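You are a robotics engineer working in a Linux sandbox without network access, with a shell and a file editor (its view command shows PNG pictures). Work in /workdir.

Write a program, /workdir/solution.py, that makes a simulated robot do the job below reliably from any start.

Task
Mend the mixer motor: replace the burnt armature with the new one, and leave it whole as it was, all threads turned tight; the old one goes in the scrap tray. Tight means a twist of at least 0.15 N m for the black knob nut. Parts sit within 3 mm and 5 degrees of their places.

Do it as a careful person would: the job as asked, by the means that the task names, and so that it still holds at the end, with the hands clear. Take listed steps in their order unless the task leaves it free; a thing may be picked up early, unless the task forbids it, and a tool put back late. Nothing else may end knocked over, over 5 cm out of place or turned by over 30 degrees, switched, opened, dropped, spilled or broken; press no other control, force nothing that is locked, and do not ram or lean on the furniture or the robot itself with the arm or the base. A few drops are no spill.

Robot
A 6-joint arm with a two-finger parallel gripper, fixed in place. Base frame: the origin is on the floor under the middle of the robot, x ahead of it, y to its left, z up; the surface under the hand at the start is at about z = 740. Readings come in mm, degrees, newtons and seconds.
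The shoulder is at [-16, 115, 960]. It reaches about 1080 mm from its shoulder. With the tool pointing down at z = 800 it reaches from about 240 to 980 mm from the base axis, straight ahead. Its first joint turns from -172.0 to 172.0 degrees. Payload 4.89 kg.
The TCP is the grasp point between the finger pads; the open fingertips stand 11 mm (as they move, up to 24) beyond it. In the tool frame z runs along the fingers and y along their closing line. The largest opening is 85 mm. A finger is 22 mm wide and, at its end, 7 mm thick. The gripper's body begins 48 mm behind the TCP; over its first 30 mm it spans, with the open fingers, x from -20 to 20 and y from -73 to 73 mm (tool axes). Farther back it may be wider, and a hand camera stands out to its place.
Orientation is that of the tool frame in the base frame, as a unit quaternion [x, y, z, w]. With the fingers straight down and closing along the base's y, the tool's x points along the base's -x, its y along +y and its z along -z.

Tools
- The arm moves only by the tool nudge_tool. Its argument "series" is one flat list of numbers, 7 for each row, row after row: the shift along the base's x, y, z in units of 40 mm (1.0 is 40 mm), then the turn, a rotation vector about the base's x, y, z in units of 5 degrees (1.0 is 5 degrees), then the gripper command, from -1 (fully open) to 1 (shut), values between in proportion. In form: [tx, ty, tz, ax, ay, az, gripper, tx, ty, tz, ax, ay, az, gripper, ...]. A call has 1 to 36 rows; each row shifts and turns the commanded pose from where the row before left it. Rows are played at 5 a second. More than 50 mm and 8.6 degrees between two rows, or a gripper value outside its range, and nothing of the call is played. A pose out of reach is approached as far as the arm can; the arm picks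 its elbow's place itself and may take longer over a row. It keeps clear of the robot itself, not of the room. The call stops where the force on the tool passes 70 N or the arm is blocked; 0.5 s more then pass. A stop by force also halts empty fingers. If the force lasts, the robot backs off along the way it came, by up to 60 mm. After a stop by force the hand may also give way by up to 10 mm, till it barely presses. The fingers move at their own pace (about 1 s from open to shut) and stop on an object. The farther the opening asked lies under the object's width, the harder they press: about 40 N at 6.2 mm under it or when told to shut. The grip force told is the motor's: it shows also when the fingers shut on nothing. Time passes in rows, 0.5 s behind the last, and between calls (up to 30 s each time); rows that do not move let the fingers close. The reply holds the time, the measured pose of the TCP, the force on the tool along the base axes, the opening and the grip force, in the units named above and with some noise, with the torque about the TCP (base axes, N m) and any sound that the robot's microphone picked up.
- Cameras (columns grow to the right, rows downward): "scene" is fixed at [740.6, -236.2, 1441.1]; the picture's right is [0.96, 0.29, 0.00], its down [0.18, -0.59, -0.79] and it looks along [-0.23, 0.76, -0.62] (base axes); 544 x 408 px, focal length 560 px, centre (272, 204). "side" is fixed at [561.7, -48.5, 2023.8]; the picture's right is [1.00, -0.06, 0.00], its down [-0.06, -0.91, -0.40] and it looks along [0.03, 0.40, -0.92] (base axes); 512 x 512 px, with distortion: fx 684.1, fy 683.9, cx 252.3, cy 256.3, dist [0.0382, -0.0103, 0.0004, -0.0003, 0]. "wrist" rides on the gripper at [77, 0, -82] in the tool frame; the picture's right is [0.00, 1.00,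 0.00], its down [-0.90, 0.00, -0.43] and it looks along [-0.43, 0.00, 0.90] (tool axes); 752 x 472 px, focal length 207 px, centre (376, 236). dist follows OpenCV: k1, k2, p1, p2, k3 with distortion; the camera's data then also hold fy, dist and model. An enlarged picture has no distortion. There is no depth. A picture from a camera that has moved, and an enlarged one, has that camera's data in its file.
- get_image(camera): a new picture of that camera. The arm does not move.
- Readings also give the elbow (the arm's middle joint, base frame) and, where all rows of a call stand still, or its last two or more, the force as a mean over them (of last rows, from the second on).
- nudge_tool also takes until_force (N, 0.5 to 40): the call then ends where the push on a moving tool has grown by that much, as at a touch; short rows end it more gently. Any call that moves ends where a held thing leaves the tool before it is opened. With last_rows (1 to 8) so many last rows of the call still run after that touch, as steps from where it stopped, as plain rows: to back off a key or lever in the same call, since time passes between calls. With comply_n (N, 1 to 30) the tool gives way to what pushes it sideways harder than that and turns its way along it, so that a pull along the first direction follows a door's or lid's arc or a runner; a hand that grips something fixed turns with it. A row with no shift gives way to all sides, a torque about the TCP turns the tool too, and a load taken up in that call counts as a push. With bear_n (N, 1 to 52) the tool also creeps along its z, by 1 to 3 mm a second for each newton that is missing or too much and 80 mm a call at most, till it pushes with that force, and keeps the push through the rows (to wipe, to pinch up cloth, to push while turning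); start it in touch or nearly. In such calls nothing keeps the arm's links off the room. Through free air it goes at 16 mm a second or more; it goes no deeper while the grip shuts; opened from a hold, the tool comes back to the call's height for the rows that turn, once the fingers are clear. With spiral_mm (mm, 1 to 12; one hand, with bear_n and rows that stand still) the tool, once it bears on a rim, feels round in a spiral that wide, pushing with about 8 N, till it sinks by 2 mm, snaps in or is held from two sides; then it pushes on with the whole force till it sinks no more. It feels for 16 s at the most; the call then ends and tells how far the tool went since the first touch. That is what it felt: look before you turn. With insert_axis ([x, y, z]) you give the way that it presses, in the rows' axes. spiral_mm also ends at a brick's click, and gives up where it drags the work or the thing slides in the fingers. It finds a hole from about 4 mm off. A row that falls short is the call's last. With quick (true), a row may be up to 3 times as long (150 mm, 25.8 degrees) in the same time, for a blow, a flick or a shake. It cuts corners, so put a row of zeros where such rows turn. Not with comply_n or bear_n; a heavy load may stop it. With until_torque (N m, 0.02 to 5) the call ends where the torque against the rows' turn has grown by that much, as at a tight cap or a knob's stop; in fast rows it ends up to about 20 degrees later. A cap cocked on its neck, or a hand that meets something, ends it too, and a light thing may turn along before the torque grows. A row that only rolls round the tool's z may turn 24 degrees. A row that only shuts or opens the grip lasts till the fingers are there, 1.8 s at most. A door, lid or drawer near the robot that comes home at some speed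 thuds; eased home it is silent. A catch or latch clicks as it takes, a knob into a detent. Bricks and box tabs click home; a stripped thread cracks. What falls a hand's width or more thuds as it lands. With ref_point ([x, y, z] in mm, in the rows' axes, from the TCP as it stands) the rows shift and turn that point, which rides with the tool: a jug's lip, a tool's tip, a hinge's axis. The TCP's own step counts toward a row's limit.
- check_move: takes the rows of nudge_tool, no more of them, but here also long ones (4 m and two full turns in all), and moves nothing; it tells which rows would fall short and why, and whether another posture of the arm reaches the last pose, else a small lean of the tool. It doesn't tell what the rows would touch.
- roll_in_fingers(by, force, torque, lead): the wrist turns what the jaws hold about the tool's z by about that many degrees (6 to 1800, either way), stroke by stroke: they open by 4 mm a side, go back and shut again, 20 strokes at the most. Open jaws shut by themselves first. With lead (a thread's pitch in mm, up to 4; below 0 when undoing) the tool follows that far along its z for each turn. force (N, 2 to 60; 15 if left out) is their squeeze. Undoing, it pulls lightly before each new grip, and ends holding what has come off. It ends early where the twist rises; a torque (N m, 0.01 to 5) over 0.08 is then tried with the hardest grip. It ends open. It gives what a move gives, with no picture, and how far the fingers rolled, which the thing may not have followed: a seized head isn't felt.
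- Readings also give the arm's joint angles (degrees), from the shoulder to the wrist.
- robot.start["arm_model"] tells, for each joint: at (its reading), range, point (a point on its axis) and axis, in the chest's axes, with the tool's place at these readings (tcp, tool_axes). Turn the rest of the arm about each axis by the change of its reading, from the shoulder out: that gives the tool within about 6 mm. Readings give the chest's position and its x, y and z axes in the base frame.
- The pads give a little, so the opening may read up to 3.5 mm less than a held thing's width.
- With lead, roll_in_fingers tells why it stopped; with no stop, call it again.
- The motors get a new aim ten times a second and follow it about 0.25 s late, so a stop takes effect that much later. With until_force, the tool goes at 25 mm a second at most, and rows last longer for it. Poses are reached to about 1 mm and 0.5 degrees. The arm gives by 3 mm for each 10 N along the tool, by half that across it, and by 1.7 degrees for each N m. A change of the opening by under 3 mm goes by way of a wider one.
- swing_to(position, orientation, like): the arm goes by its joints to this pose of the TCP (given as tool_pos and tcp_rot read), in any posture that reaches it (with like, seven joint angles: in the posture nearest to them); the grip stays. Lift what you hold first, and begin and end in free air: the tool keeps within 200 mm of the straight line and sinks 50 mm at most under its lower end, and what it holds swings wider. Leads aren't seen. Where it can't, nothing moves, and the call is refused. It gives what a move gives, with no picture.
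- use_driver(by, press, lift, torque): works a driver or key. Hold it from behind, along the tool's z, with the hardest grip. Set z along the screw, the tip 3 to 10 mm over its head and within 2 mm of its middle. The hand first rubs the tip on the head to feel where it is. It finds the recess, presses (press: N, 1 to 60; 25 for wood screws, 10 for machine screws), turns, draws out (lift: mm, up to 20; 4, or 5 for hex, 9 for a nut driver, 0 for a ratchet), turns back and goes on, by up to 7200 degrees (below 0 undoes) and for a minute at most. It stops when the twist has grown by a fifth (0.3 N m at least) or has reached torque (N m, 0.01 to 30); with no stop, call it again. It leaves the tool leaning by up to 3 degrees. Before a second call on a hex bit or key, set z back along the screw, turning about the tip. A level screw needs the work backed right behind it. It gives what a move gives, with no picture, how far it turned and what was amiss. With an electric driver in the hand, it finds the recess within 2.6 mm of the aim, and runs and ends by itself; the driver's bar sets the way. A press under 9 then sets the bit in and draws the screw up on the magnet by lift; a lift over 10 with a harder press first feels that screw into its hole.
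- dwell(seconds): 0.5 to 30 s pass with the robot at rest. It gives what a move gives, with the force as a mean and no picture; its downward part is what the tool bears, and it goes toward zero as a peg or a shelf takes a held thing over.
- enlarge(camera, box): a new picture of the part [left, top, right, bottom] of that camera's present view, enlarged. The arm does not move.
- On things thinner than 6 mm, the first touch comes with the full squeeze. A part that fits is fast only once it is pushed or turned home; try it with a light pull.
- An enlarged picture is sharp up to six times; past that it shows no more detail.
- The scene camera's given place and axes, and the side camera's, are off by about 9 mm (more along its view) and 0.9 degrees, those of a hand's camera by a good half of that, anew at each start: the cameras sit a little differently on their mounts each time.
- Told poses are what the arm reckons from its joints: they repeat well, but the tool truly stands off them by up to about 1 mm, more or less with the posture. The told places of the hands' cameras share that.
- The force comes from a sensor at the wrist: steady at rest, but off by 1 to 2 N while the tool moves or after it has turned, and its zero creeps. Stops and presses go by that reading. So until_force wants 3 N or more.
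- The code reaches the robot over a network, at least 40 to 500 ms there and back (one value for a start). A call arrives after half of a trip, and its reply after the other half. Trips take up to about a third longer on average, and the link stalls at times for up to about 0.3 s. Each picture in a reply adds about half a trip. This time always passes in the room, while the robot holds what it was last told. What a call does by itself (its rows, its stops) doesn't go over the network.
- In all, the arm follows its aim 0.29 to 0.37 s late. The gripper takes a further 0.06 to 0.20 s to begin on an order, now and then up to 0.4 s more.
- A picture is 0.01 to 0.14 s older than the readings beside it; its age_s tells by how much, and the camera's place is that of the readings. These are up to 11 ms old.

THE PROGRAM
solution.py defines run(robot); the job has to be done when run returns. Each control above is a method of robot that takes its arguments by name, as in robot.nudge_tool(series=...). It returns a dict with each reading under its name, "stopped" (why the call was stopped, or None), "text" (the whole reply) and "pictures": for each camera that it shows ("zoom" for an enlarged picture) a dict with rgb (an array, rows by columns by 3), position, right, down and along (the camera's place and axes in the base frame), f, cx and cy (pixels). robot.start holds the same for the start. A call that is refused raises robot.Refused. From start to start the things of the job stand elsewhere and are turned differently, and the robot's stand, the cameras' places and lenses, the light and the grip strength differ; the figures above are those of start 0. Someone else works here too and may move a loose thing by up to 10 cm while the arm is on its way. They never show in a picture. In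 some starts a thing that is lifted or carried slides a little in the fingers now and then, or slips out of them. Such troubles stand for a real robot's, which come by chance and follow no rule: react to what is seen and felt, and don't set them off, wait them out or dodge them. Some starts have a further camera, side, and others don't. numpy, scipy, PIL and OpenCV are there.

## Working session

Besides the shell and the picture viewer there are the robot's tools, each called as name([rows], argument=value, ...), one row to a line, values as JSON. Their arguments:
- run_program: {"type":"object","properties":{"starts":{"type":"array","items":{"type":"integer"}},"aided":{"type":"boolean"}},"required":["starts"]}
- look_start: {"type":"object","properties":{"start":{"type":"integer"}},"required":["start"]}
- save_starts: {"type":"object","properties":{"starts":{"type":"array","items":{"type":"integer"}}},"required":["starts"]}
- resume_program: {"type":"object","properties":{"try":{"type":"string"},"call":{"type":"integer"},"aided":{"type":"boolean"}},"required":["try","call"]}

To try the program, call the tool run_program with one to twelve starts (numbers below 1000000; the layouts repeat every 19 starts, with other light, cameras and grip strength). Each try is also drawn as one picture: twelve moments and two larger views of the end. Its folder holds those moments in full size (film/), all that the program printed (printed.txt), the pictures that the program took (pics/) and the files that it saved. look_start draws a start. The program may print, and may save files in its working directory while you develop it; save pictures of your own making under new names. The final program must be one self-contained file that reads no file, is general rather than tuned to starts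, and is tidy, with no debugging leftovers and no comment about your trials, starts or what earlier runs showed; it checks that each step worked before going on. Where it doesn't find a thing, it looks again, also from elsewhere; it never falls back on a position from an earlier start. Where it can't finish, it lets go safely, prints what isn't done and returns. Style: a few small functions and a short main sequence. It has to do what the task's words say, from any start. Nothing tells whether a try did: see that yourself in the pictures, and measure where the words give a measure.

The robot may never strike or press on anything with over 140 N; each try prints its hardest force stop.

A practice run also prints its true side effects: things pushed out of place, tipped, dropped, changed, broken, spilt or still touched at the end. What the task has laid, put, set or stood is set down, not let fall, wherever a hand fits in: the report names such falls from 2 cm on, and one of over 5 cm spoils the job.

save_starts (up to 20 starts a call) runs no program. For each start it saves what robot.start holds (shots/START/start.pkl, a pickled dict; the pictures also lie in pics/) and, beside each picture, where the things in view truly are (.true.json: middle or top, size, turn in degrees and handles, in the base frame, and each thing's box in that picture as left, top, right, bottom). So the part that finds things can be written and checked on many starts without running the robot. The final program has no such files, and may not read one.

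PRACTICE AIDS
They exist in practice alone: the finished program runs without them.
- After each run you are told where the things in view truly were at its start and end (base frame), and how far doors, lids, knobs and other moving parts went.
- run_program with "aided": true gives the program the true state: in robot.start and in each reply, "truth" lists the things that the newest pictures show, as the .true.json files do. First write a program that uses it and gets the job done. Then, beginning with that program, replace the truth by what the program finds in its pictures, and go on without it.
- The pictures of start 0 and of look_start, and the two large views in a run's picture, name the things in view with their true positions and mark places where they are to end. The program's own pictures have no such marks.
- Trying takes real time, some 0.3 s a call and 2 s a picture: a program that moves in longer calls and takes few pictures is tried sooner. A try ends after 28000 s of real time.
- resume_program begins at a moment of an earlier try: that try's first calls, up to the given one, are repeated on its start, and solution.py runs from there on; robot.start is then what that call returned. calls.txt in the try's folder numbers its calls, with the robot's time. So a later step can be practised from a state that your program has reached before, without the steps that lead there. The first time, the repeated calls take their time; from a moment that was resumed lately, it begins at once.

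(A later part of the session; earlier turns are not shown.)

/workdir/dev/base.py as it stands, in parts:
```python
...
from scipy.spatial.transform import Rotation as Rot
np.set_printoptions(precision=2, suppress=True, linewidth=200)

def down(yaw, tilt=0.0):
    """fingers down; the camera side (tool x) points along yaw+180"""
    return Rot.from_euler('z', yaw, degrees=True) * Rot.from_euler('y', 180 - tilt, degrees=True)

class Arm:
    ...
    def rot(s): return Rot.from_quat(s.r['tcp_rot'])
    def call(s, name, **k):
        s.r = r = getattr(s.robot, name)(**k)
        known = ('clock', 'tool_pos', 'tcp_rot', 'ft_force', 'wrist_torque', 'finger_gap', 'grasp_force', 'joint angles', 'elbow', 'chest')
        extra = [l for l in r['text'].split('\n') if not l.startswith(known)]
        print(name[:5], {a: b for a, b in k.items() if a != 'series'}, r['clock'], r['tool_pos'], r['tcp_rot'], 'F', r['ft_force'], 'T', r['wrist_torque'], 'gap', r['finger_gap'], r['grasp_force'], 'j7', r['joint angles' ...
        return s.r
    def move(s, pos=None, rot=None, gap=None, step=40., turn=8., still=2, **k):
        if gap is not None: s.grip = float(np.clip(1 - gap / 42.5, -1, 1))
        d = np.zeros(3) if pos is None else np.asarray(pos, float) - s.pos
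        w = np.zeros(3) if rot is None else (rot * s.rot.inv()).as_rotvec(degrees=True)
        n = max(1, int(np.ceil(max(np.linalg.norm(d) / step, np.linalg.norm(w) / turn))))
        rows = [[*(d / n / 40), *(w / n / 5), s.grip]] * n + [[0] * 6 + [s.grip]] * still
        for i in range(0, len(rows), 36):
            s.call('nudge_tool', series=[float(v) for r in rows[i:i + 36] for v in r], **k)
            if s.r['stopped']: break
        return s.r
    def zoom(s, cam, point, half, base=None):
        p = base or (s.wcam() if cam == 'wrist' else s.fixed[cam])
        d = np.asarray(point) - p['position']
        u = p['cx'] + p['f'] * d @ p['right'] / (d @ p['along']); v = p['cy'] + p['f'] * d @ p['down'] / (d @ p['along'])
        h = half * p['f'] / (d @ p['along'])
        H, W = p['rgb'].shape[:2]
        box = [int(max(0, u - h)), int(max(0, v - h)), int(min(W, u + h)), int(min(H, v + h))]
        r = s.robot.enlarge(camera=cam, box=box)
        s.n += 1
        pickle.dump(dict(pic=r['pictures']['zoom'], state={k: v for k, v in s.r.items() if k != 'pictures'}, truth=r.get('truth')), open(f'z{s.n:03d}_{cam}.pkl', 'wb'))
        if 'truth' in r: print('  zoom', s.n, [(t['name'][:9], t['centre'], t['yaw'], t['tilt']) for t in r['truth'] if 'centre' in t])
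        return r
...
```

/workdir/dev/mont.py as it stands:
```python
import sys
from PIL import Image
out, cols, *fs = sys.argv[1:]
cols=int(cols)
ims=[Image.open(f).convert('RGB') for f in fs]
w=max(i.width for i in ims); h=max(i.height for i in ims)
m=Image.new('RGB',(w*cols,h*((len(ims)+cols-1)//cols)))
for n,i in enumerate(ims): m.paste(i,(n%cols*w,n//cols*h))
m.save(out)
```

run_program(starts=[0], aided=true)

```text
start 0: the program ran to its end; ended at 183 s after 45 calls; force stops 0; side effects: none; picture: runs/003_start0/film.png
truly, at the start (base frame, mm): new armature middle [781.0, 332.0, 803.0], turned -63.0 degrees; bearing bridge middle [574.0, 348.0, 837.0], turned -45.0 degrees; black knob nut middle [546.0, 376.0, 858.0], turned -45.0 degrees; black knob nut middle [602.0, 320.0, 858.0], turned -45.0 degrees; burnt armature middle [574.0, 348.0, 807.0], turned -45.0 degrees; mixer scrap top [617.0, 518.0, 744.0], turned 121.0 degrees; mixer motor frame middle [574.0, 348.0, 802.0], turned -45.0 degrees; lock nut middle [334.0, 567.0, 747.0], turned -45.0 degrees; canopy middle [419.0, 638.0, 774.0], turned -45.0 degrees; thumb nut middle [293.0, 608.0, 752.0], turned -45.0 degrees; scrap tray middle [617.0, 518.0, 755.0], turned 121.0 degrees
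truly, at the end (base frame, mm): new armature middle [781.0, 332.0, 803.0], turned -63.0 degrees; bearing bridge middle [574.0, 348.0, 837.0], turned -45.0 degrees; black knob nut middle [546.0, 376.0, 858.0], turned -45.0 degrees; black knob nut middle [603.0, 320.0, 861.0], turned -43.0 degrees; burnt armature middle [574.0, 348.0, 807.0], turned -45.0 degrees; mixer scrap top [617.0, 518.0, 744.0], turned 121.0 degrees; mixer motor frame middle [574.0, 348.0, 802.0], turned -45.0 degrees; armature stand middle [781.0, 332.0, 749.0], turned -63.0 degrees; scrap tray middle [617.0, 518.0, 755.0], turned 121.0 degrees; canopy middle [419.0, 638.0, 774.0], turned -45.0 degrees; lock nut middle [334.0, 567.0, 747.0], turned -45.0 degrees; leaflet middle [782.0, 696.0, 873.0], turned -44.0 degrees
, 861.0], 'size': [25.0, 24.0, 20.0], 'yaw': -43.0, 'tilt': 0, 'foot_top_z': [851.0, 871.0]}, {'name': 'burnt armature', 'centre': [574.0, 348.0, 807.0], 'size': [41.0, 39.0, 114.0], 'yaw': -45.0, 'tilt': 0, 'foot_top_z': [750.0, 864.0]}, {'name': 'mixer scrap', 'top': [617.0, 518.0, 744.0], 'size': [89.0, 164.0], 'yaw': 121.0}, {'name': 'mixer motor frame', 'centre': [574.0, 348.0, 802.0], 'size': [101.0, 71.0, 112.0], 'yaw': -45.0, 'tilt': 0, 'foot_top_z': [746.0, 858.0]}, {'name': 'armature stand', 'centre': [781.0, 332.0, 749.0], 'size': [72.0, 72.0, 19.0], 'yaw': -63.0, 'tilt': 0, 'foot_top_z': [740.0, 759.0]}, {'name': 'scrap tray', 'centre': [617.0, 518.0, 755.0], 'size': [95.0, 170.0, 30.0], 'yaw': 121.0, 'tilt': 0, 'foot_top_z': [740.0, 770.0]}, {'name': 'canopy', 'centre': [419.0, 638.0, 774.0], 'size': [103.0, 101.0, 69.0], 'yaw': -45.0, 'tilt': 0, 'foot_top_z': [740.0, 809.0]}, {'name': 'lock nut', 'centre': [334.0, 567.0, 747.0], 'size': [24.0, 23.0, 14.0], 'yaw':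 -45.0, 'tilt': 0, 'foot_top_z': [740.0, 754.0]}, {'name': 'leaflet', 'centre': [782.0, 696.0, 873.0], 'size': [420.0, 193.0, 265.0], 'yaw': -44.0, 'tilt': 0, 'foot_top_z': [740.0, 1005.0]}, {'name': 'thumb nut', 'centre': [293.0, 608.0, 752.0], 'size': [20.0, 19.0, 25.0], 'yaw': -45.0, 'tilt': 0, 'foot_top_z': [740.0, 765.0]}], 'pictures': {}}
  zoom 11 [('new armat', [781.0, 332.0, 803.0], -63.0, 0), ('bearing b', [574.0, 348.0, 837.0], -45.0, 0), ('black kno', [546.0, 376.0, 858.0], -45.0, 0), ('black kno', [603.0, 320.0, 861.0], -43.0, 0), ('burnt arm', [574.0, 348.0, 807.0], -45.0, 0), ('mixer mot', [574.0, 348.0, 802.0], -45.0, 0), ('armature ', [781.0, 332.0, 749.0], -63.0, 0), ('scrap tra', [617.0, 518.0, 755.0], 121.0, 0), ('canopy', [419.0, 638.0, 774.0], -45.0, 0), ('lock nut', [334.0, 567.0, 747.0], -45.0, 0), ('leaflet', [782.0, 696.0, 873.0], -44.0, 0), ('thumb nut', [293.0, 608.0, 752.0], -45.0, 0)]
  zoom 12 [('new armat', [781.0, 332.0, 803.0], -63.0, 0), ('bearing b', [574.0, 348.0, 837.0], -45.0, 0), ('black kno', [546.0, 376.0, 858.0], -45.0, 0), ('black kno', [603.0, 320.0, 861.0], -43.0, 0), ('burnt arm', [574.0, 348.0, 807.0], -45.0, 0), ('mixer mot', [574.0, 348.0, 802.0], -45.0, 0), ('armature ', [781.0, 332.0, 749.0], -63.0, 0), ('scrap tra', [617.0, 518.0, 755.0], 121.0, 0), ('canopy', [419.0, 638.0, 774.0], -45.0, 0), ('lock nut', [334.0, 567.0, 747.0], -45.0, 0), ('leaflet', [782.0, 696.0, 873.0], -44.0, 0), ('thumb nut', [293.0, 608.0, 752.0], -45.0, 0)]
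```

```bash
cd /workdir; cut -c1-420 runs/003_start0/printed.txt | grep -v '^  zoom' | sed "s/'text'.*//" | grep -v "^{"; grep '^{' runs/003_start0/printed.txt | sed "s/'truth'.*//"; ls runs/003_start0;  cd runs/003_start0/pics; python3 /workdir/dev/mont.py /tmp/b.png 2 $(ls *zoom*.png | sed -n '1p;2p;6p;7p;11p;12p')
```

```text
nudge {} 2.5 [464.3, 238.0, 900.0] [-0.383, 0.924, -0.001, -0.001] F [0.6, -0.7, 1.7] T [0.12, 0.13, 0.01] gap 85.2 0.2 j7 -31.0 None ['mean force: [1.42, -0.61, 1.16]', "joints allow a turn about the tool's z of: [200.0, -140.0]"]
nudge {} 4.4 [463.9, 237.8, 772.3] [-0.383, 0.924, -0.001, -0.001] F [1.4, -0.3, 1.0] T [0.06, 0.25, 0.01] gap 85.2 0.1 j7 -31.0 None ['mean force: [1.83, -0.24, 1.13]', "joints allow a turn about the tool's z of: [200.0, -140.0]"]
nudge {'until_force': 4} 8.6 [464.6, 238.1, 750.8] [-0.383, 0.924, -0.001, -0.001] F [-0.2, -0.2, 0.8] T [0.04, -0.05, 0.0] gap 85.2 0.2 j7 -31.0 stopped in row 18: the force on the tool changed by as much as was asked; the commanded pose now lies on the row's line, as far along as the tool got ["joints allow a turn about the tool's z of: [200.0, -140.0]", "stopped in row 18: the force on the tool changed by as much 
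nudge {} 9.9 [463.7, 237.7, 771.8] [-0.383, 0.924, 0.003, 0.004] F [-0.4, -0.4, -0.6] T [0.05, -0.06, -0.02] gap 85.2 0.0 j7 -31.3 None ['mean force: [-0.62, -0.18, -0.34]', "joints allow a turn about the tool's z of: [200.0, -140.0]"]
nudge {} 11.2 [463.8, 237.8, 771.8] [-0.383, 0.924, -0.001, 0.0] F [0.1, -0.6, -0.3] T [0.09, 0.02, 0.0] gap 50.5 0.0 j7 -31.0 None ['mean force: [-0.02, -0.54, -0.28]', "joints allow a turn about the tool's z of: [200.0, -140.0]"]
nudge {} 12.6 [463.9, 237.8, 771.8] [-0.383, 0.924, -0.001, 0.0] F [0.1, -0.4, -0.2] T [0.05, 0.01, 0.0] gap 50.5 0.0 j7 -31.0 None ['mean force: [0.14, -0.44, -0.29]', "joints allow a turn about the tool's z of: [200.0, -140.0]"]
nudge {'until_force': 4} 15.1 [463.9, 237.9, 760.8] [-0.383, 0.924, 0.0, -0.001] F [-0.5, 0.1, 0.5] T [-0.03, -0.06, 0.01] gap 50.5 0.1 j7 -31.0 stopped in row 10: the force on the tool changed by as much as was asked; the commanded pose now lies on the row's line, as far along as the tool got ["joints allow a turn about the tool's z of: [200.0, -140.0]", "stopped in row 10: the force on the tool changed by as much a
nudge {} 16.5 [463.7, 238.0, 771.3] [-0.383, 0.924, -0.001, 0.0] F [-0.6, 0.3, 0.0] T [-0.03, -0.1, -0.01] gap 50.5 0.0 j7 -31.0 None ['mean force: [-0.49, 0.04, 0.12]', "joints allow a turn about the tool's z of: [200.0, -140.0]"]
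nudge {} 17.8 [464.9, 237.9, 771.5] [-0.383, 0.924, -0.001, 0.0] F [-0.3, 0.0, 0.0] T [0.0, -0.06, -0.01] gap 24.5 0.2 j7 -31.0 None ['mean force: [-0.43, 0.16, 0.06]', "joints allow a turn about the tool's z of: [200.0, -140.0]"]
nudge {} 19.2 [463.7, 237.8, 772.6] [-0.383, 0.924, -0.001, 0.0] F [-0.4, 0.1, -0.1] T [-0.02, -0.07, 0.0] gap 24.5 0.0 j7 -31.0 None ['mean force: [-0.47, 0.13, -0.04]', "joints allow a turn about the tool's z of: [200.0, -140.0]"]
nudge {'until_force': 4} 21.4 [463.8, 237.8, 763.7] [-0.383, 0.924, 0.0, -0.001] F [-0.1, 0.2, 0.9] T [-0.04, -0.01, 0.01] gap 24.5 0.0 j7 -31.0 stopped in row 8: the force on the tool changed by as much as was asked; the commanded pose now lies on the row's line, as far along as the tool got ["joints allow a turn about the tool's z of: [200.0, -140.0]", "stopped in row 8: the force on the tool changed by as much as 
nudge {} 22.8 [463.5, 237.6, 771.3] [-0.383, 0.924, -0.001, 0.0] F [-0.3, 0.0, -0.2] T [0.0, -0.04, 0.0] gap 24.5 0.0 j7 -31.0 None ['mean force: [-0.25, 0.1, -0.21]', "joints allow a turn about the tool's z of: [200.0, -140.0]"]
nudge {} 24.1 [463.6, 237.5, 772.5] [-0.383, 0.924, 0.004, -0.001] F [0.5, 0.1, -0.3] T [-0.02, 0.08, -0.02] gap 8.8 0.1 j7 -31.3 None ['mean force: [0.32, 0.19, -0.28]', "joints allow a turn about the tool's z of: [200.0, -140.0]"]
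nudge {} 25.4 [464.2, 239.0, 771.4] [-0.379, 0.926, -0.001, -0.001] F [0.3, 0.1, 0.3] T [-0.02, 0.04, -0.01] gap 8.8 0.0 j7 -30.4 None ['mean force: [0.29, 0.14, 0.42]', "joints allow a turn about the tool's z of: [200.0, -140.0]"]
nudge {'until_force': 4} 27.6 [464.8, 237.7, 763.8] [-0.379, 0.926, -0.001, -0.001] F [0.0, 0.3, 1.2] T [-0.08, 0.03, 0.02] gap 8.8 0.0 j7 -30.5 stopped in row 8: the force on the tool changed by as much as was asked; the commanded pose now lies on the row's line, as far along as the tool got ["joints allow a turn about the tool's z of: [200.0, -140.0]", "stopped in row 8: the force on the tool changed by as much as 
nudge {} 28.9 [463.3, 238.6, 772.0] [-0.383, 0.924, -0.001, 0.004] F [-0.1, 0.4, -0.4] T [-0.05, -0.03, 0.01] gap 8.8 0.1 j7 -30.9 None ['mean force: [-0.14, 0.2, -0.31]', "joints allow a turn about the tool's z of: [200.0, -140.0]"]
nudge {} 30.8 [464.2, 237.7, 930.2] [-0.383, 0.924, -0.001, 0.002] F [0.0, 0.0, -0.5] T [0.01, 0.0, 0.01] gap 85.2 0.0 j7 -31.1 None ['mean force: [-0.38, 0.04, 0.0]', "joints allow a turn about the tool's z of: [200.0, -140.0]"]
nudge {} 34.3 [574.9, 347.7, 900.3] [0.382, 0.924, 0.002, -0.001] F [-2.0, 1.1, -2.8] T [-0.2, -0.37, -0.02] gap 85.2 0.0 j7 66.4 None ['mean force: [-1.9, 0.91, -2.73]', "joints allow a turn about the tool's z of: [100.0, -240.0]"]
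dwell {'seconds': 0.5} 35.4 [574.9, 347.7, 900.3] [0.382, 0.924, 0.002, 0.0] F [-1.6, 0.8, -2.8] T [-0.16, -0.32, -0.02] gap 85.2 0.1 j7 66.3 None ['mean force: [-1.67, 1.1, -2.78]']
nudge {} 37.9 [574.0, 348.2, 900.3] [-0.003, 1.0, 0.0, 0.002] F [-1.0, -0.1, -1.4] T [-0.02, -0.19, -0.01] gap 85.2 0.1 j7 21.3 None ['mean force: [-0.98, 0.15, -1.33]', "joints allow a turn about the tool's z of: [150.0, -190.0]"]
dwell {'seconds': 0.5} 39.0 [574.1, 348.2, 900.3] [-0.003, 1.0, 0.0, 0.002] F [-1.0, 0.2, -1.5] T [-0.06, -0.19, -0.01] gap 85.2 0.0 j7 21.4 None ['mean force: [-0.97, 0.14, -1.49]']
nudge {} 42.8 [574.2, 348.2, 900.5] [-0.705, 0.709, -0.001, 0.001] F [0.8, -0.3, 0.5] T [0.05, 0.15, 0.02] gap 85.2 0.1 j7 -68.0 None ['mean force: [0.66, -0.32, 0.61]', "joints allow a turn about the tool's z of: [240.0, -100.0]"]
dwell {'seconds': 0.5} 43.9 [574.2, 348.2, 900.4] [-0.705, 0.709, -0.001, 0.001] F [0.7, -0.3, 0.7] T [0.07, 0.14, 0.02] gap 85.2 0.0 j7 -68.0 None ['mean force: [0.68, -0.38, 0.64]']
nudge {} 46.4 [574.7, 347.3, 899.2] [0.924, -0.383, 0.0, -0.001] F [1.4, -0.4, 1.6] T [0.1, 0.27, 0.04] gap 85.2 0.0 j7 -113.4 None ['mean force: [1.73, -0.24, 1.62]', "joints allow a turn about the tool's z of: [280.0, -60.0]"]
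dwell {'seconds': 0.5} 47.5 [574.7, 347.3, 899.3] [0.924, -0.383, 0.0, -0.001] F [1.5, -0.1, 1.6] T [0.06, 0.27, 0.04] gap 85.2 0.1 j7 -113.4 None ['mean force: [1.71, -0.25, 1.62]']
nudge {} 51.2 [573.4, 346.7, 900.4] [-0.385, 0.923, -0.001, 0.0] F [0.0, -0.1, -0.1] T [0.02, 0.0, 0.01] gap 85.2 0.1 j7 -23.7 None ['mean force: [-0.13, 0.03, -0.1]', "joints allow a turn about the tool's z of: [190.0, -150.0]"]
dwell {'seconds': 0.5} 52.3 [573.5, 346.7, 900.4] [-0.385, 0.923, -0.001, 0.0] F [-0.2, -0.1, -0.1] T [0.02, -0.03, 0.01] gap 85.2 0.1 j7 -23.7 None ['mean force: [0.01, -0.05, -0.18]']
nudge {} 56.0 [601.9, 319.2, 901.0] [0.924, -0.383, -0.002, 0.004] F [1.6, 0.4, 1.3] T [-0.02, 0.29, 0.03] gap 40.8 0.0 j7 -116.6 None ['mean force: [1.55, -0.01, 1.24]', "joints allow a turn about the tool's z of: [290.0, -50.0]"]
nudge {} 57.4 [601.7, 320.4, 877.0] [0.924, -0.383, 0.003, 0.001] F [1.4, -1.0, 1.9] T [0.18, 0.27, 0.04] gap 40.8 0.2 j7 -116.5 None ['mean force: [1.79, -0.55, 1.71]', "joints allow a turn about the tool's z of: [290.0, -50.0]"]
nudge {} 58.7 [603.3, 319.7, 876.7] [0.923, -0.384, -0.001, -0.002] F [1.6, -0.7, 1.5] T [0.14, 0.28, 0.05] gap 40.8 0.1 j7 -116.7 None ['mean force: [1.65, -0.66, 1.57]', "joints allow a turn about the tool's z of: [290.0, -50.0]"]
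nudge {} 60.6 [603.1, 319.4, 876.7] [0.923, -0.384, -0.001, -0.002] F [1.9, -0.5, 1.8] T [0.09, 0.33, 0.04] gap 23.5 18.8 j7 -116.7 None ['mean force: [1.56, -0.98, 1.52]', "joints allow a turn about the tool's z of: [290.0, -50.0]"]
roll_ {'by': -720, 'lead': -1, 'torque': 0.6} 120.1 [602.7, 319.7, 878.5] [0.926, -0.376, -0.005, 0.005] F [1.7, -1.0, 1.5] T [0.19, 0.32, 0.03] gap 35.5 0.1 j7 -117.5 None ['mean force: [1.71, -1.04, 1.23]', 'fingers rolled: -720.0', 'strokes: 5']
roll_ {'by': -720, 'lead': -1, 'torque': 0.6} 183.0 [603.0, 319.3, 880.7] [0.928, -0.373, 0.001, 0.003] F [1.6, -0.6, 1.3] T [0.13, 0.3, 0.03] gap 36.0 0.1 j7 -117.9 None ['mean force: [1.54, -0.54, 1.31]', 'fingers rolled: -720.0', 'strokes: 5']
{'stopped': None, 'clock': 120.1, 'tool_pos': [602.7, 319.7, 878.5], 'tcp_rot': [0.926, -0.376, -0.005, 0.005], 'ft_force': [1.7, -1.0, 1.5], 'mean force': [1.71, -1.04, 1.23], 'wrist_torque': [0.19, 0.32, 0.03], 'finger_gap': 35.5, 'grasp_force': 0.1, 'joint angles': [18.3, 27.0, 0.0, 96.6, 122.7, 90.1, -117.5], 'elbow': [240.8, 67.1, 1339.0], 'chest position': [0.1, 0.1, 960.0], 'chest axes': [[1.0, 0.0, 0.0], [0.0, 1.0, 0.0], [0.0, 0.0, 1.0]], 'fingers rolled': -720.0, 'strokes': 5, 
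{'stopped': None, 'clock': 183.0, 'tool_pos': [603.0, 319.3, 880.7], 'tcp_rot': [0.928, -0.373, 0.001, 0.003], 'ft_force': [1.6, -0.6, 1.3], 'mean force': [1.54, -0.54, 1.31], 'wrist_torque': [0.13, 0.3, 0.03], 'finger_gap': 36.0, 'grasp_force': 0.1, 'joint angles': [18.3, 26.6, 0.0, 97.1, 123.5, 90.4, -117.9], 'elbow': [238.2, 66.0, 1340.0], 'chest position': [0.1, 0.1, 960.0], 'chest axes': [[1.0, 0.0, 0.0], [0.0, 1.0, 0.0], [0.0, 0.0, 1.0]], 'fingers rolled': -720.0, 'strokes': 5, 
calls.txt
film
film.png
pics
printed.txt
solution.py
z001_wrist.pkl
z002_wrist.pkl
z003_wrist.pkl
z004_wrist.pkl
z005_wrist.pkl
z006_wrist.pkl
z007_wrist.pkl
z008_scene.pkl
z009_wrist.pkl
z010_scene.pkl
z011_wrist.pkl
z012_scene.pkl
```

View /tmp/b.png

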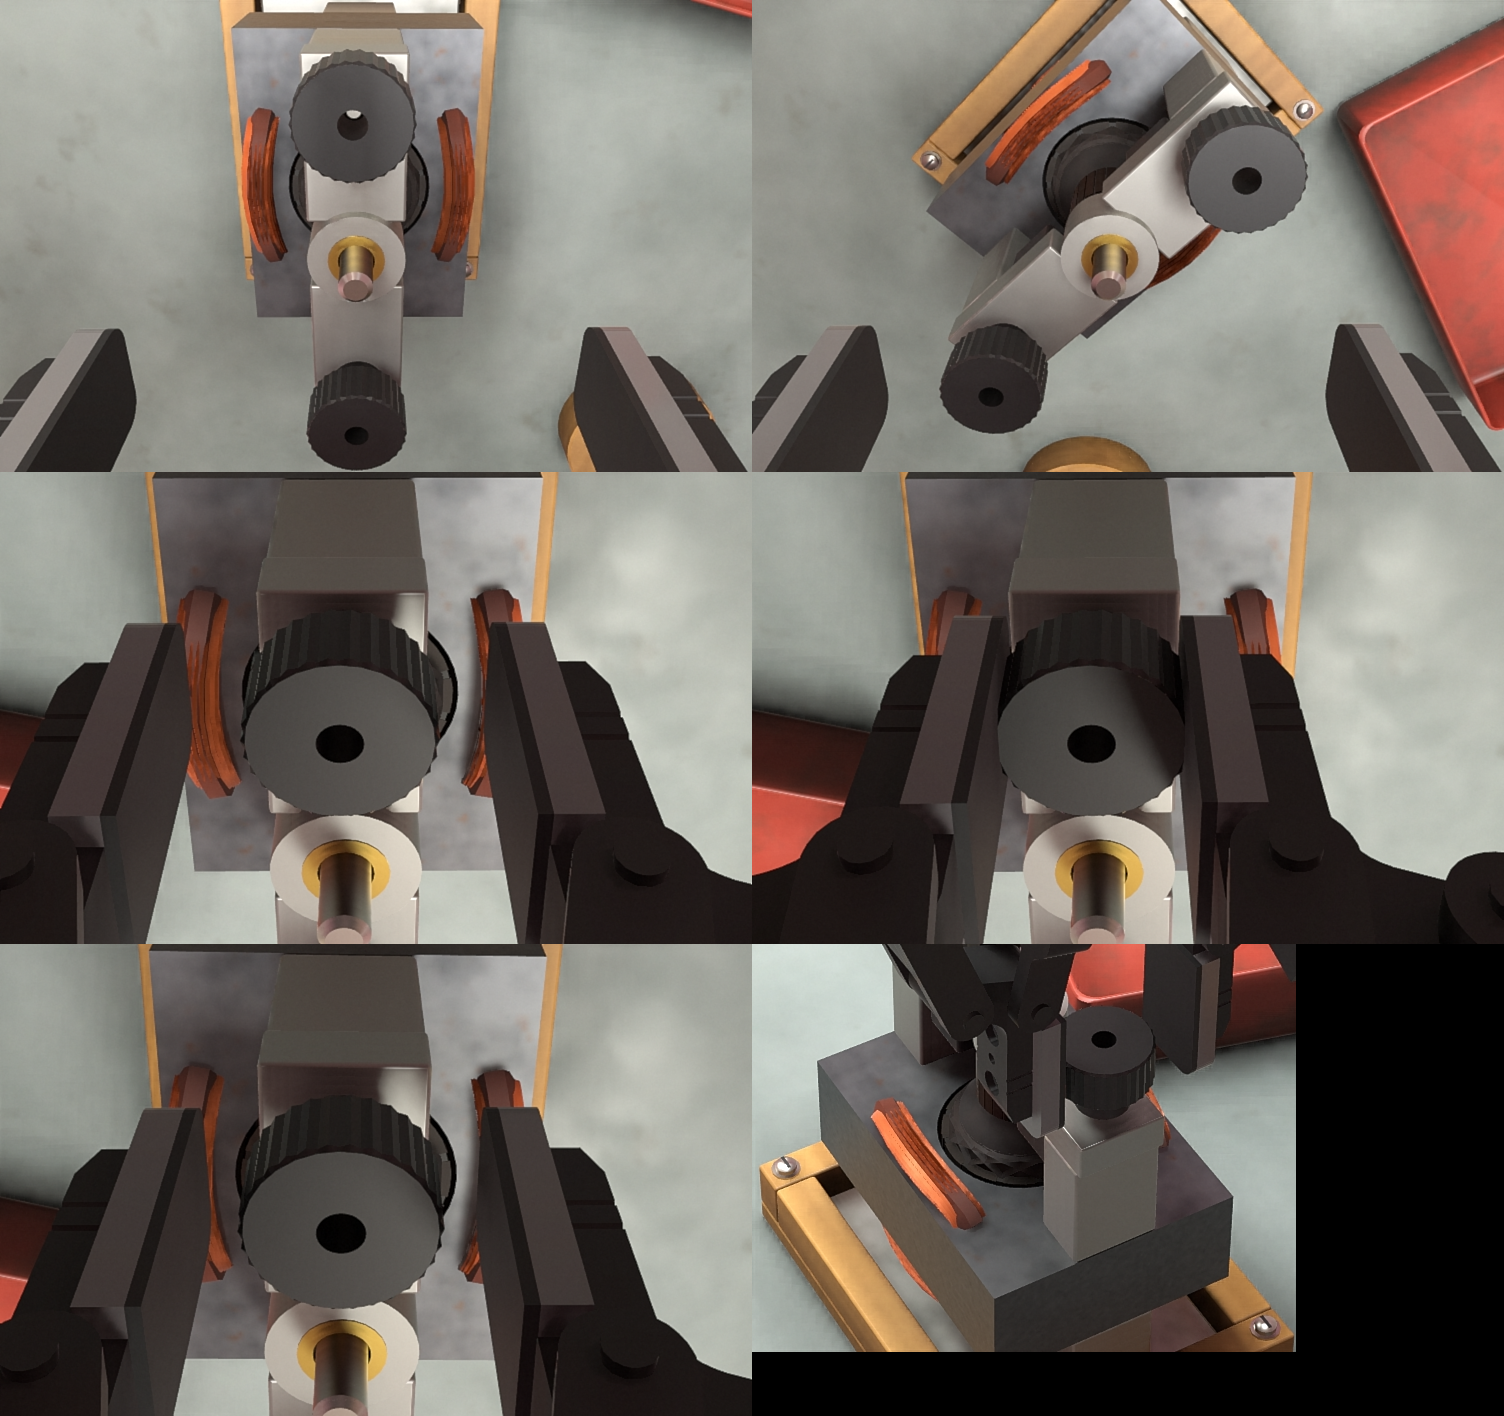

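```bash
cd /workdir; sed -i "s/extra = \[l for l in r\['text'\].split('\\\\n') if not l.startswith(known)\]/extra = [l for l in r['text'].split('\\\\n') if not l.startswith(known + ('joints allow', 'stopped'))]/" dev/base.py; sed -i "s/for t in r\['truth'\] if 'centre' in t\]/for t in r['truth'] if 'centre' in t and t['name'][:4] in ('new ', 'bear', 'blac', 'burn', 'mixe', 'arma')]/" dev/base.py; grep -n "extra =" dev/base.py
cat dev/base.py > solution.py; cat >> solution.py <<'E'
def run(robot):
    a = Arm(robot); a.fixed = robot.start['pictures']
    a.move([500, 300, 950], down(45))
    def t(name, rows, n=14, **k):
        P = []
        for i in range(n):
            s = 1 if i % 2 else -1
            r = robot.nudge_tool(series=[float(v) for row in rows for v in [*(s * np.array(row[:3]) / 40), *(s * np.array(row[3:]) / 5), -1]], **k)
            P.append([*r['tool_pos'], *(Rot.from_quat(r['tcp_rot']) * down(45).inv()).as_rotvec(degrees=True), r['clock']])
        print(name); print((np.array(P) - [500, 300, 950, 0, 0, 0, 0]).T)
    t('0.001', [[.001, 0, 0, 0, 0, 0]])
    t('0.05', [[.05, 0, 0, 0, 0, 0]])
    t('0.2', [[.2, 0, 0, 0, 0, 0]])
    t('0.5', [[.5, 0, 0, 0, 0, 0]])
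    t('z3', [[0, 0, 3, 0, 0, 0]])
    t('z30', [[0, 0, 30, 0, 0, 0]])
    t('z10x1', [[0, 0, 1, 0, 0, 0]] * 10)
    t('z10x1 uf', [[0, 0, 1, 0, 0, 0]] * 10, until_force=10)
E
```

```text
20:        extra = [l for l in r['text'].split('\n') if not l.startswith(known + ('joints allow', 'stopped'))]
```

run_program(starts=[0], aided=true)

```text
start 0: the program ran to its end; ended at 156 s after 113 calls; force stops 0; side effects: none; picture: runs/004_start0/film.png
truly, at the start (base frame, mm): new armature middle [781.0, 332.0, 803.0], turned -63.0 degrees; bearing bridge middle [574.0, 348.0, 837.0], turned -45.0 degrees; black knob nut middle [546.0, 376.0, 858.0], turned -45.0 degrees; black knob nut middle [602.0, 320.0, 858.0], turned -45.0 degrees; burnt armature middle [574.0, 348.0, 807.0], turned -45.0 degrees; mixer scrap top [617.0, 518.0, 744.0], turned 121.0 degrees; mixer motor frame middle [574.0, 348.0, 802.0], turned -45.0 degrees; lock nut middle [334.0, 567.0, 747.0], turned -45.0 degrees; canopy middle [419.0, 638.0, 774.0], turned -45.0 degrees; thumb nut middle [293.0, 608.0, 752.0], turned -45.0 degrees; scrap tray middle [617.0, 518.0, 755.0], turned 121.0 degrees
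truly, at the end (base frame, mm): new armature middle [781.0, 332.0, 803.0], turned -63.0 degrees; bearing bridge middle [574.0, 348.0, 837.0], turned -45.0 degrees; black knob nut middle [546.0, 376.0, 858.0], turned -45.0 degrees; black knob nut middle [602.0, 320.0, 858.0], turned -45.0 degrees; burnt armature middle [574.0, 348.0, 807.0], turned -45.0 degrees; mixer scrap top [617.0, 518.0, 744.0], turned 121.0 degrees; mixer motor frame middle [574.0, 348.0, 802.0], turned -45.0 degrees; scrap tray middle [617.0, 518.0, 755.0], turned 121.0 degrees; armature stand middle [781.0, 332.0, 749.0], turned -63.0 degrees; lock nut middle [334.0, 567.0, 747.0], turned -45.0 degrees; canopy middle [419.0, 638.0, 774.0], turned -45.0 degrees; thumb nut middle [293.0, 608.0, 752.0], turned -45.0 degrees
 -0.1 ]
 [-0.11 -0.11 -0.11 -0.11 -0.11 -0.11 -0.11 -0.11 -0.11 -0.11 -0.11 -0.11 -0.11 -0.11]
 [-0.04 -0.04 -0.04 -0.04 -0.04 -0.04 -0.04 -0.04 -0.04 -0.04 -0.04 -0.04 -0.04 -0.04]
 [ 0.03  0.03  0.03  0.03  0.03  0.03  0.03  0.03  0.03  0.03  0.03  0.03  0.03  0.03]
 [54.6  55.5  56.4  57.3  58.2  59.3  60.2  61.1  62.   63.   63.9  64.8  65.7  66.6 ]]
z30
[[ -0.5   -0.3    0.1   -0.6   -0.8   -0.4    0.    -0.4    0.1   -0.3   -0.7   -0.1    0.    -0.9 ]
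 [  0.3    0.2    0.7    0.3    0.3    0.5    0.5    0.5    0.7    0.4    0.3    0.1    0.6    0.5 ]
 [-30.6   -0.8  -30.     0.2  -30.4   -0.1  -30.5   -0.2  -30.1    0.   -30.1   -0.8  -30.4   -0.2 ]
 [ -0.11   0.04  -0.11  -0.06  -0.11  -0.06  -0.11   0.04  -0.11  -0.06  -0.11   0.04  -0.11  -0.06]
 [ -0.04  -0.11  -0.04  -0.15  -0.04  -0.15  -0.04  -0.11  -0.04  -0.15  -0.04  -0.11  -0.04  -0.15]
 [  0.03   0.03   0.03   0.03   0.03   0.03   0.03   0.03   0.03   0.03   0.03   0.03   0.03   0.03]
 [ 67.5   68.5   69.4   70.3   71.2   72.1   73.    74.    74.9   75.8   76.7   77.6   78.5   79.5 ]]
z10x1
[[ -0.3   -0.8   -0.2   -0.6   -0.2   -0.5   -0.4   -0.7   -0.2   -0.6   -0.1   -0.7   -0.4    0.3 ]
 [  0.3    0.3    0.5    0.5   -0.3   -0.2    0.    -0.2    0.     0.     0.    -0.2   -0.1    0.3 ]
 [-10.    -0.1  -10.4   -0.7  -10.    -0.3  -10.7   -0.8  -10.1   -0.3   -9.8   -0.3   -9.8   -0.2 ]
 [ -0.11  -0.11  -0.11  -0.11  -0.11  -0.11  -0.11  -0.11  -0.11  -0.11  -0.11  -0.11  -0.11  -0.11]
 [ -0.04  -0.04  -0.04  -0.04  -0.04  -0.04  -0.04  -0.04  -0.04  -0.04  -0.04  -0.04  -0.04  -0.04]
 [  0.03   0.03   0.03   0.03   0.03   0.03   0.03   0.03   0.03   0.03   0.03   0.03   0.03   0.03]
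 [ 82.2   84.9   87.6   90.3   93.    95.8   98.5  101.2  103.9  106.6  109.5  112.2  115.   117.7 ]]
z10x1 uf
[[  0.    -0.3   -0.1   -0.4   -0.2   -0.5   -0.2   -0.6   -0.3   -0.5   -0.4   -0.7   -0.5   -0.8 ]
 [  0.4    0.2    0.4    0.3    0.3    0.6    0.4    0.1    0.2    0.1    0.2    0.1    0.2    0.2 ]
 [-10.1   -0.1  -10.     0.   -10.7   -0.8  -10.2    0.2  -10.1   -0.4  -10.1   -0.1  -10.7   -0.7 ]
 [ -0.11  -0.11  -0.11  -0.11  -0.11  -0.11  -0.11  -0.11  -0.11  -0.11  -0.11  -0.11  -0.11  -0.11]
 [ -0.04  -0.04  -0.04  -0.04  -0.04  -0.04  -0.04  -0.04  -0.04  -0.04  -0.04  -0.04  -0.04  -0.04]
 [  0.03   0.03   0.03   0.03   0.03   0.03   0.03   0.03   0.03   0.03   0.03   0.03   0.03   0.03]
 [120.4  123.1  125.8  128.5  131.2  134.   136.7  139.4  142.1  144.9  147.6  150.3  153.   155.7 ]]
```

```bash
cd /workdir; cat $(ls -d runs/* | tail -1)/printed.txt
```

```text
nudge {} 2.3 [499.3, 300.1, 949.8] [-0.383, 0.924, -0.001, 0.0] F [0.6, -0.5, 1.4] T [0.09, 0.12, 0.02] gap 85.2 0.2 j7 -25.2 None ['mean force: [1.28, -0.64, 1.02]']
0.001
[[-0.7  -0.7  -0.7  -0.7  -0.7  -0.7  -0.7  -0.7  -0.7  -0.7  -0.7  -0.7  -0.7  -0.7 ]
 [ 0.2   0.2   0.2   0.2   0.2   0.2   0.2   0.2   0.2   0.2   0.2   0.2   0.2   0.2 ]
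 [-0.1  -0.1  -0.1  -0.1  -0.1  -0.1  -0.1  -0.1  -0.1  -0.1  -0.1  -0.1  -0.1  -0.1 ]
 [-0.11 -0.11 -0.11 -0.11 -0.11 -0.11 -0.11 -0.11 -0.11 -0.11 -0.11 -0.11 -0.11 -0.11]
 [-0.04 -0.04 -0.04 -0.04 -0.04 -0.04 -0.04 -0.04 -0.04 -0.04 -0.04 -0.04 -0.04 -0.04]
 [ 0.03  0.03  0.03  0.03  0.03  0.03  0.03  0.03  0.03  0.03  0.03  0.03  0.03  0.03]
 [ 3.2   4.1   5.1   6.    6.9   7.8   8.7   9.7  10.6  11.5  12.4  13.3  14.2  15.1 ]]
0.05
[[-0.7  -0.7  -0.7  -0.7  -0.7  -0.7  -0.7  -0.7  -0.7  -0.7  -0.7  -0.7  -0.7  -0.7 ]
 [ 0.2   0.2   0.2   0.2   0.2   0.2   0.2   0.2   0.2   0.2   0.2   0.2   0.2   0.2 ]
 [-0.1  -0.1  -0.1  -0.1  -0.1  -0.1  -0.1  -0.1  -0.1  -0.1  -0.1  -0.1  -0.1  -0.1 ]
 [-0.11 -0.11 -0.11 -0.11 -0.11 -0.11 -0.11 -0.11 -0.11 -0.11 -0.11 -0.11 -0.11 -0.11]
 [-0.04 -0.04 -0.04 -0.04 -0.04 -0.04 -0.04 -0.04 -0.04 -0.04 -0.04 -0.04 -0.04 -0.04]
 [ 0.03  0.03  0.03  0.03  0.03  0.03  0.03  0.03  0.03  0.03  0.03  0.03  0.03  0.03]
 [16.1  17.   17.9  18.8  19.7  20.6  21.6  22.5  23.4  24.3  25.2  26.1  27.1  28.  ]]
0.2
[[-0.7  -0.7  -0.7  -0.7  -0.7  -0.7  -0.7  -0.7  -0.7  -0.7  -0.7  -0.7  -0.7  -0.7 ]
 [ 0.2   0.2   0.2   0.2   0.2   0.2   0.2   0.2   0.2   0.2   0.2   0.2   0.2   0.2 ]
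 [-0.1  -0.1  -0.1  -0.1  -0.1  -0.1  -0.1  -0.1  -0.1  -0.1  -0.1  -0.1  -0.1  -0.1 ]
 [-0.11 -0.11 -0.11 -0.11 -0.11 -0.11 -0.11 -0.11 -0.11 -0.11 -0.11 -0.11 -0.11 -0.11]
 [-0.04 -0.04 -0.04 -0.04 -0.04 -0.04 -0.04 -0.04 -0.04 -0.04 -0.04 -0.04 -0.04 -0.04]
 [ 0.03  0.03  0.03  0.03  0.03  0.03  0.03  0.03  0.03  0.03  0.03  0.03  0.03  0.03]
 [28.9  29.8  30.7  31.6  32.5  33.5  34.4  35.3  36.2  37.1  38.   39.   39.9  40.8 ]]
0.5
[[-0.7  -0.7  -0.7  -0.7  -0.7  -0.7  -0.7  -0.7  -0.7  -0.7  -0.7  -0.7  -0.7  -0.7 ]
 [ 0.2   0.2   0.2   0.2   0.2   0.2   0.2   0.2   0.2   0.2   0.2   0.2   0.2   0.2 ]
 [-0.1  -0.1  -0.1  -0.1  -0.1  -0.1  -0.1  -0.1  -0.1  -0.1  -0.1  -0.1  -0.1  -0.1 ]
 [-0.11 -0.11 -0.11 -0.11 -0.11 -0.11 -0.11 -0.11 -0.11 -0.11 -0.11 -0.11 -0.11 -0.11]
 [-0.04 -0.04 -0.04 -0.04 -0.04 -0.04 -0.04 -0.04 -0.04 -0.04 -0.04 -0.04 -0.04 -0.04]
 [ 0.03  0.03  0.03  0.03  0.03  0.03  0.03  0.03  0.03  0.03  0.03  0.03  0.03  0.03]
 [41.7  42.6  43.5  44.5  45.4  46.3  47.2  48.1  49.   50.   50.9  51.8  52.7  53.6 ]]
z3
[[-0.7  -0.7  -0.5  -0.4  -0.6  -0.6  -0.6  -0.8  -0.8  -0.7  -0.7  -1.   -0.9  -0.8 ]
 [ 0.1   0.4   0.1   0.2   0.1   0.2   0.2   0.3   0.2   0.2   0.3   0.2   0.5   0.4 ]
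 [-2.9  -0.8  -2.9  -0.5  -3.4  -0.3  -3.3   0.   -3.1  -0.1  -3.3   0.   -3.5  -0.1 ]
 [-0.11 -0.11 -0.11 -0.11 -0.11 -0.11 -0.11 -0.11 -0.11 -0.11 -0.11 -0.11 -0.11 -0.11]
 [-0.04 -0.04 -0.04 -0.04 -0.04 -0.04 -0.04 -0.04 -0.04 -0.04 -0.04 -0.04 -0.04 -0.04]
 [ 0.03  0.03  0.03  0.03  0.03  0.03  0.03  0.03  0.03  0.03  0.03  0.03  0.03  0.03]
 [54.6  55.5  56.4  57.3  58.2  59.3  60.2  61.1  62.   63.   63.9  64.8  65.7  66.6 ]]
z30
[[ -0.5   -0.3    0.1   -0.6   -0.8   -0.4    0.    -0.4    0.1   -0.3   -0.7   -0.1    0.    -0.9 ]
 [  0.3    0.2    0.7    0.3    0.3    0.5    0.5    0.5    0.7    0.4    0.3    0.1    0.6    0.5 ]
 [-30.6   -0.8  -30.     0.2  -30.4   -0.1  -30.5   -0.2  -30.1    0.   -30.1   -0.8  -30.4   -0.2 ]
 [ -0.11   0.04  -0.11  -0.06  -0.11  -0.06  -0.11   0.04  -0.11  -0.06  -0.11   0.04  -0.11  -0.06]
 [ -0.04  -0.11  -0.04  -0.15  -0.04  -0.15  -0.04  -0.11  -0.04  -0.15  -0.04  -0.11  -0.04  -0.15]
 [  0.03   0.03   0.03   0.03   0.03   0.03   0.03   0.03   0.03   0.03   0.03   0.03   0.03   0.03]
 [ 67.5   68.5   69.4   70.3   71.2   72.1   73.    74.    74.9   75.8   76.7   77.6   78.5   79.5 ]]
z10x1
[[ -0.3   -0.8   -0.2   -0.6   -0.2   -0.5   -0.4   -0.7   -0.2   -0.6   -0.1   -0.7   -0.4    0.3 ]
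 [  0.3    0.3    0.5    0.5   -0.3   -0.2    0.    -0.2    0.     0.     0.    -0.2   -0.1    0.3 ]
 [-10.    -0.1  -10.4   -0.7  -10.    -0.3  -10.7   -0.8  -10.1   -0.3   -9.8   -0.3   -9.8   -0.2 ]
 [ -0.11  -0.11  -0.11  -0.11  -0.11  -0.11  -0.11  -0.11  -0.11  -0.11  -0.11  -0.11  -0.11  -0.11]
 [ -0.04  -0.04  -0.04  -0.04  -0.04  -0.04  -0.04  -0.04  -0.04  -0.04  -0.04  -0.04  -0.04  -0.04]
 [  0.03   0.03   0.03   0.03   0.03   0.03   0.03   0.03   0.03   0.03   0.03   0.03   0.03   0.03]
 [ 82.2   84.9   87.6   90.3   93.    95.8   98.5  101.2  103.9  106.6  109.5  112.2  115.   117.7 ]]
z10x1 uf
[[  0.    -0.3   -0.1   -0.4   -0.2   -0.5   -0.2   -0.6   -0.3   -0.5   -0.4   -0.7   -0.5   -0.8 ]
 [  0.4    0.2    0.4    0.3    0.3    0.6    0.4    0.1    0.2    0.1    0.2    0.1    0.2    0.2 ]
 [-10.1   -0.1  -10.     0.   -10.7   -0.8  -10.2    0.2  -10.1   -0.4  -10.1   -0.1  -10.7   -0.7 ]
 [ -0.11  -0.11  -0.11  -0.11  -0.11  -0.11  -0.11  -0.11  -0.11  -0.11  -0.11  -0.11  -0.11  -0.11]
 [ -0.04  -0.04  -0.04  -0.04  -0.04  -0.04  -0.04  -0.04  -0.04  -0.04  -0.04  -0.04  -0.04  -0.04]
 [  0.03   0.03   0.03   0.03   0.03   0.03   0.03   0.03   0.03   0.03   0.03   0.03   0.03   0.03]
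 [120.4  123.1  125.8  128.5  131.2  134.   136.7  139.4  142.1  144.9  147.6  150.3  153.   155.7 ]]
```

```bash
cd /workdir; python3 - <<'E'
s=open('dev/base.py').read()
s=s.replace("np.set_printoptions(precision=2, suppress=True, linewidth=200)","""np.set_printoptions(precision=2, suppress=True, linewidth=200)
import builtins
def print(*a):
    with open('log.txt', 'a') as f: builtins.print(*a, file=f)""")
s=s.replace("        s.n = 0\n","        s.n = 0; s.cp = s.pos; s.cr = s.rot\n")
s=s.replace("np.asarray(pos, float) - s.pos","np.asarray(pos, float) - s.cp").replace("(rot * s.rot.inv())","(rot * s.cr.inv())")
s=s.replace("""            if s.r['stopped']: break
        return s.r""","""            if s.r['stopped']: break
        if s.r['stopped'] or 'bear_n' in k: s.cp, s.cr = s.pos, (s.cr if rot is None else rot)
        else: s.cp = s.cp + d; s.cr = s.cr if rot is None else rot
        return s.r""")
s=s.replace("r['stopped'], extra)","(r['stopped'] or '')[:90], extra)")
s=s.replace("r['tcp_rot'], 'F'","(s.rot*down(0).inv()).as_euler('ZYX',degrees=True).round(1), 'F'")
open('dev/base.py','w').write(s)
E
cat dev/base.py > solution.py; cat >> solution.py <<'E'
def run(robot):
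    a = Arm(robot); a.fixed = robot.start['pictures']
    m = np.array([574.1, 347.9, 0]); u = np.array([1, -1, 0]) / 2**.5; v = np.array([1, 1, 0]) / 2**.5; Z = np.array([0, 0, 1.])
    for k, yaw in ((1, 45), (-1, -45)):
        n = m + 40 * k * u
        a.move(n + 920 * Z, down(yaw), gap=40)
        a.move(n + 877 * Z)
        for i in range(4):
            r = a.call('roll_in_fingers', by=-1800, lead=-.8, torque=0.6)
            if r['finger_gap'] < 28: break
        a.cp, a.cr = a.pos, a.rot
        a.zoom('wrist', n + 870 * Z, 30); a.zoom('scene', n + 860 * Z, 50)
        a.move(a.cp + 20 * Z, gap=19, step=5)
        a.zoom('wrist', a.cp - 15 * Z, 30)
        p = m - 110 * v + 50 * k * u
        a.move(p + 910 * Z, down(45))
        a.move(p + 780 * Z)
        a.move(p + 760 * Z, step=1.5, until_force=4)
        a.move(gap=40)
        a.move(p + 795 * Z)
        a.zoom('wrist', p + 750 * Z, 30)
        a.move(p + 920 * Z)
    a.move(m + 900 * Z, down(45), gap=85)
    a.zoom('wrist', m + 840 * Z, 60); a.zoom('scene', m + 830 * Z, 60)
    a.move(m + 900 * Z, down(-45))
    a.zoom('wrist', m + 840 * Z, 60)
E
```

```text
(no output)
```

run_program(starts=[0], aided=true)

```text
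start 0: the program ran to its end; ended at 410 s after 37 calls; force stops 0; side effects: none; picture: runs/005_start0/film.png
truly, at the start (base frame, mm): new armature middle [781.0, 332.0, 803.0], turned -63.0 degrees; bearing bridge middle [574.0, 348.0, 837.0], turned -45.0 degrees; black knob nut middle [546.0, 376.0, 858.0], turned -45.0 degrees; black knob nut middle [602.0, 320.0, 858.0], turned -45.0 degrees; burnt armature middle [574.0, 348.0, 807.0], turned -45.0 degrees; mixer scrap top [617.0, 518.0, 744.0], turned 121.0 degrees; mixer motor frame middle [574.0, 348.0, 802.0], turned -45.0 degrees; lock nut middle [334.0, 567.0, 747.0], turned -45.0 degrees; canopy middle [419.0, 638.0, 774.0], turned -45.0 degrees; thumb nut middle [293.0, 608.0, 752.0], turned -45.0 degrees; scrap tray middle [617.0, 518.0, 755.0], turned 121.0 degrees
truly, at the end (base frame, mm): new armature middle [781.0, 332.0, 803.0], turned -63.0 degrees; bearing bridge middle [574.0, 347.0, 837.0], turned -45.0 degrees; black knob nut middle [489.0, 328.0, 750.0], turned -94.0 degrees; black knob nut middle [532.0, 235.0, 750.0], turned -46.0 degrees; burnt armature middle [574.0, 347.0, 807.0], turned -45.0 degrees; mixer scrap top [617.0, 518.0, 744.0], turned 121.0 degrees; mixer motor frame middle [574.0, 347.0, 802.0], turned -45.0 degrees; scrap tray middle [617.0, 518.0, 755.0], turned 121.0 degrees; armature stand middle [781.0, 332.0, 749.0], turned -63.0 degrees; canopy middle [419.0, 638.0, 774.0], turned -45.0 degrees; lock nut middle [334.0, 567.0, 747.0], turned -45.0 degrees; leaflet middle [782.0, 696.0, 873.0], turned -44.0 degrees; shaft cap middle [465.0, 747.0, 747.0], turned -45.0 degrees
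```

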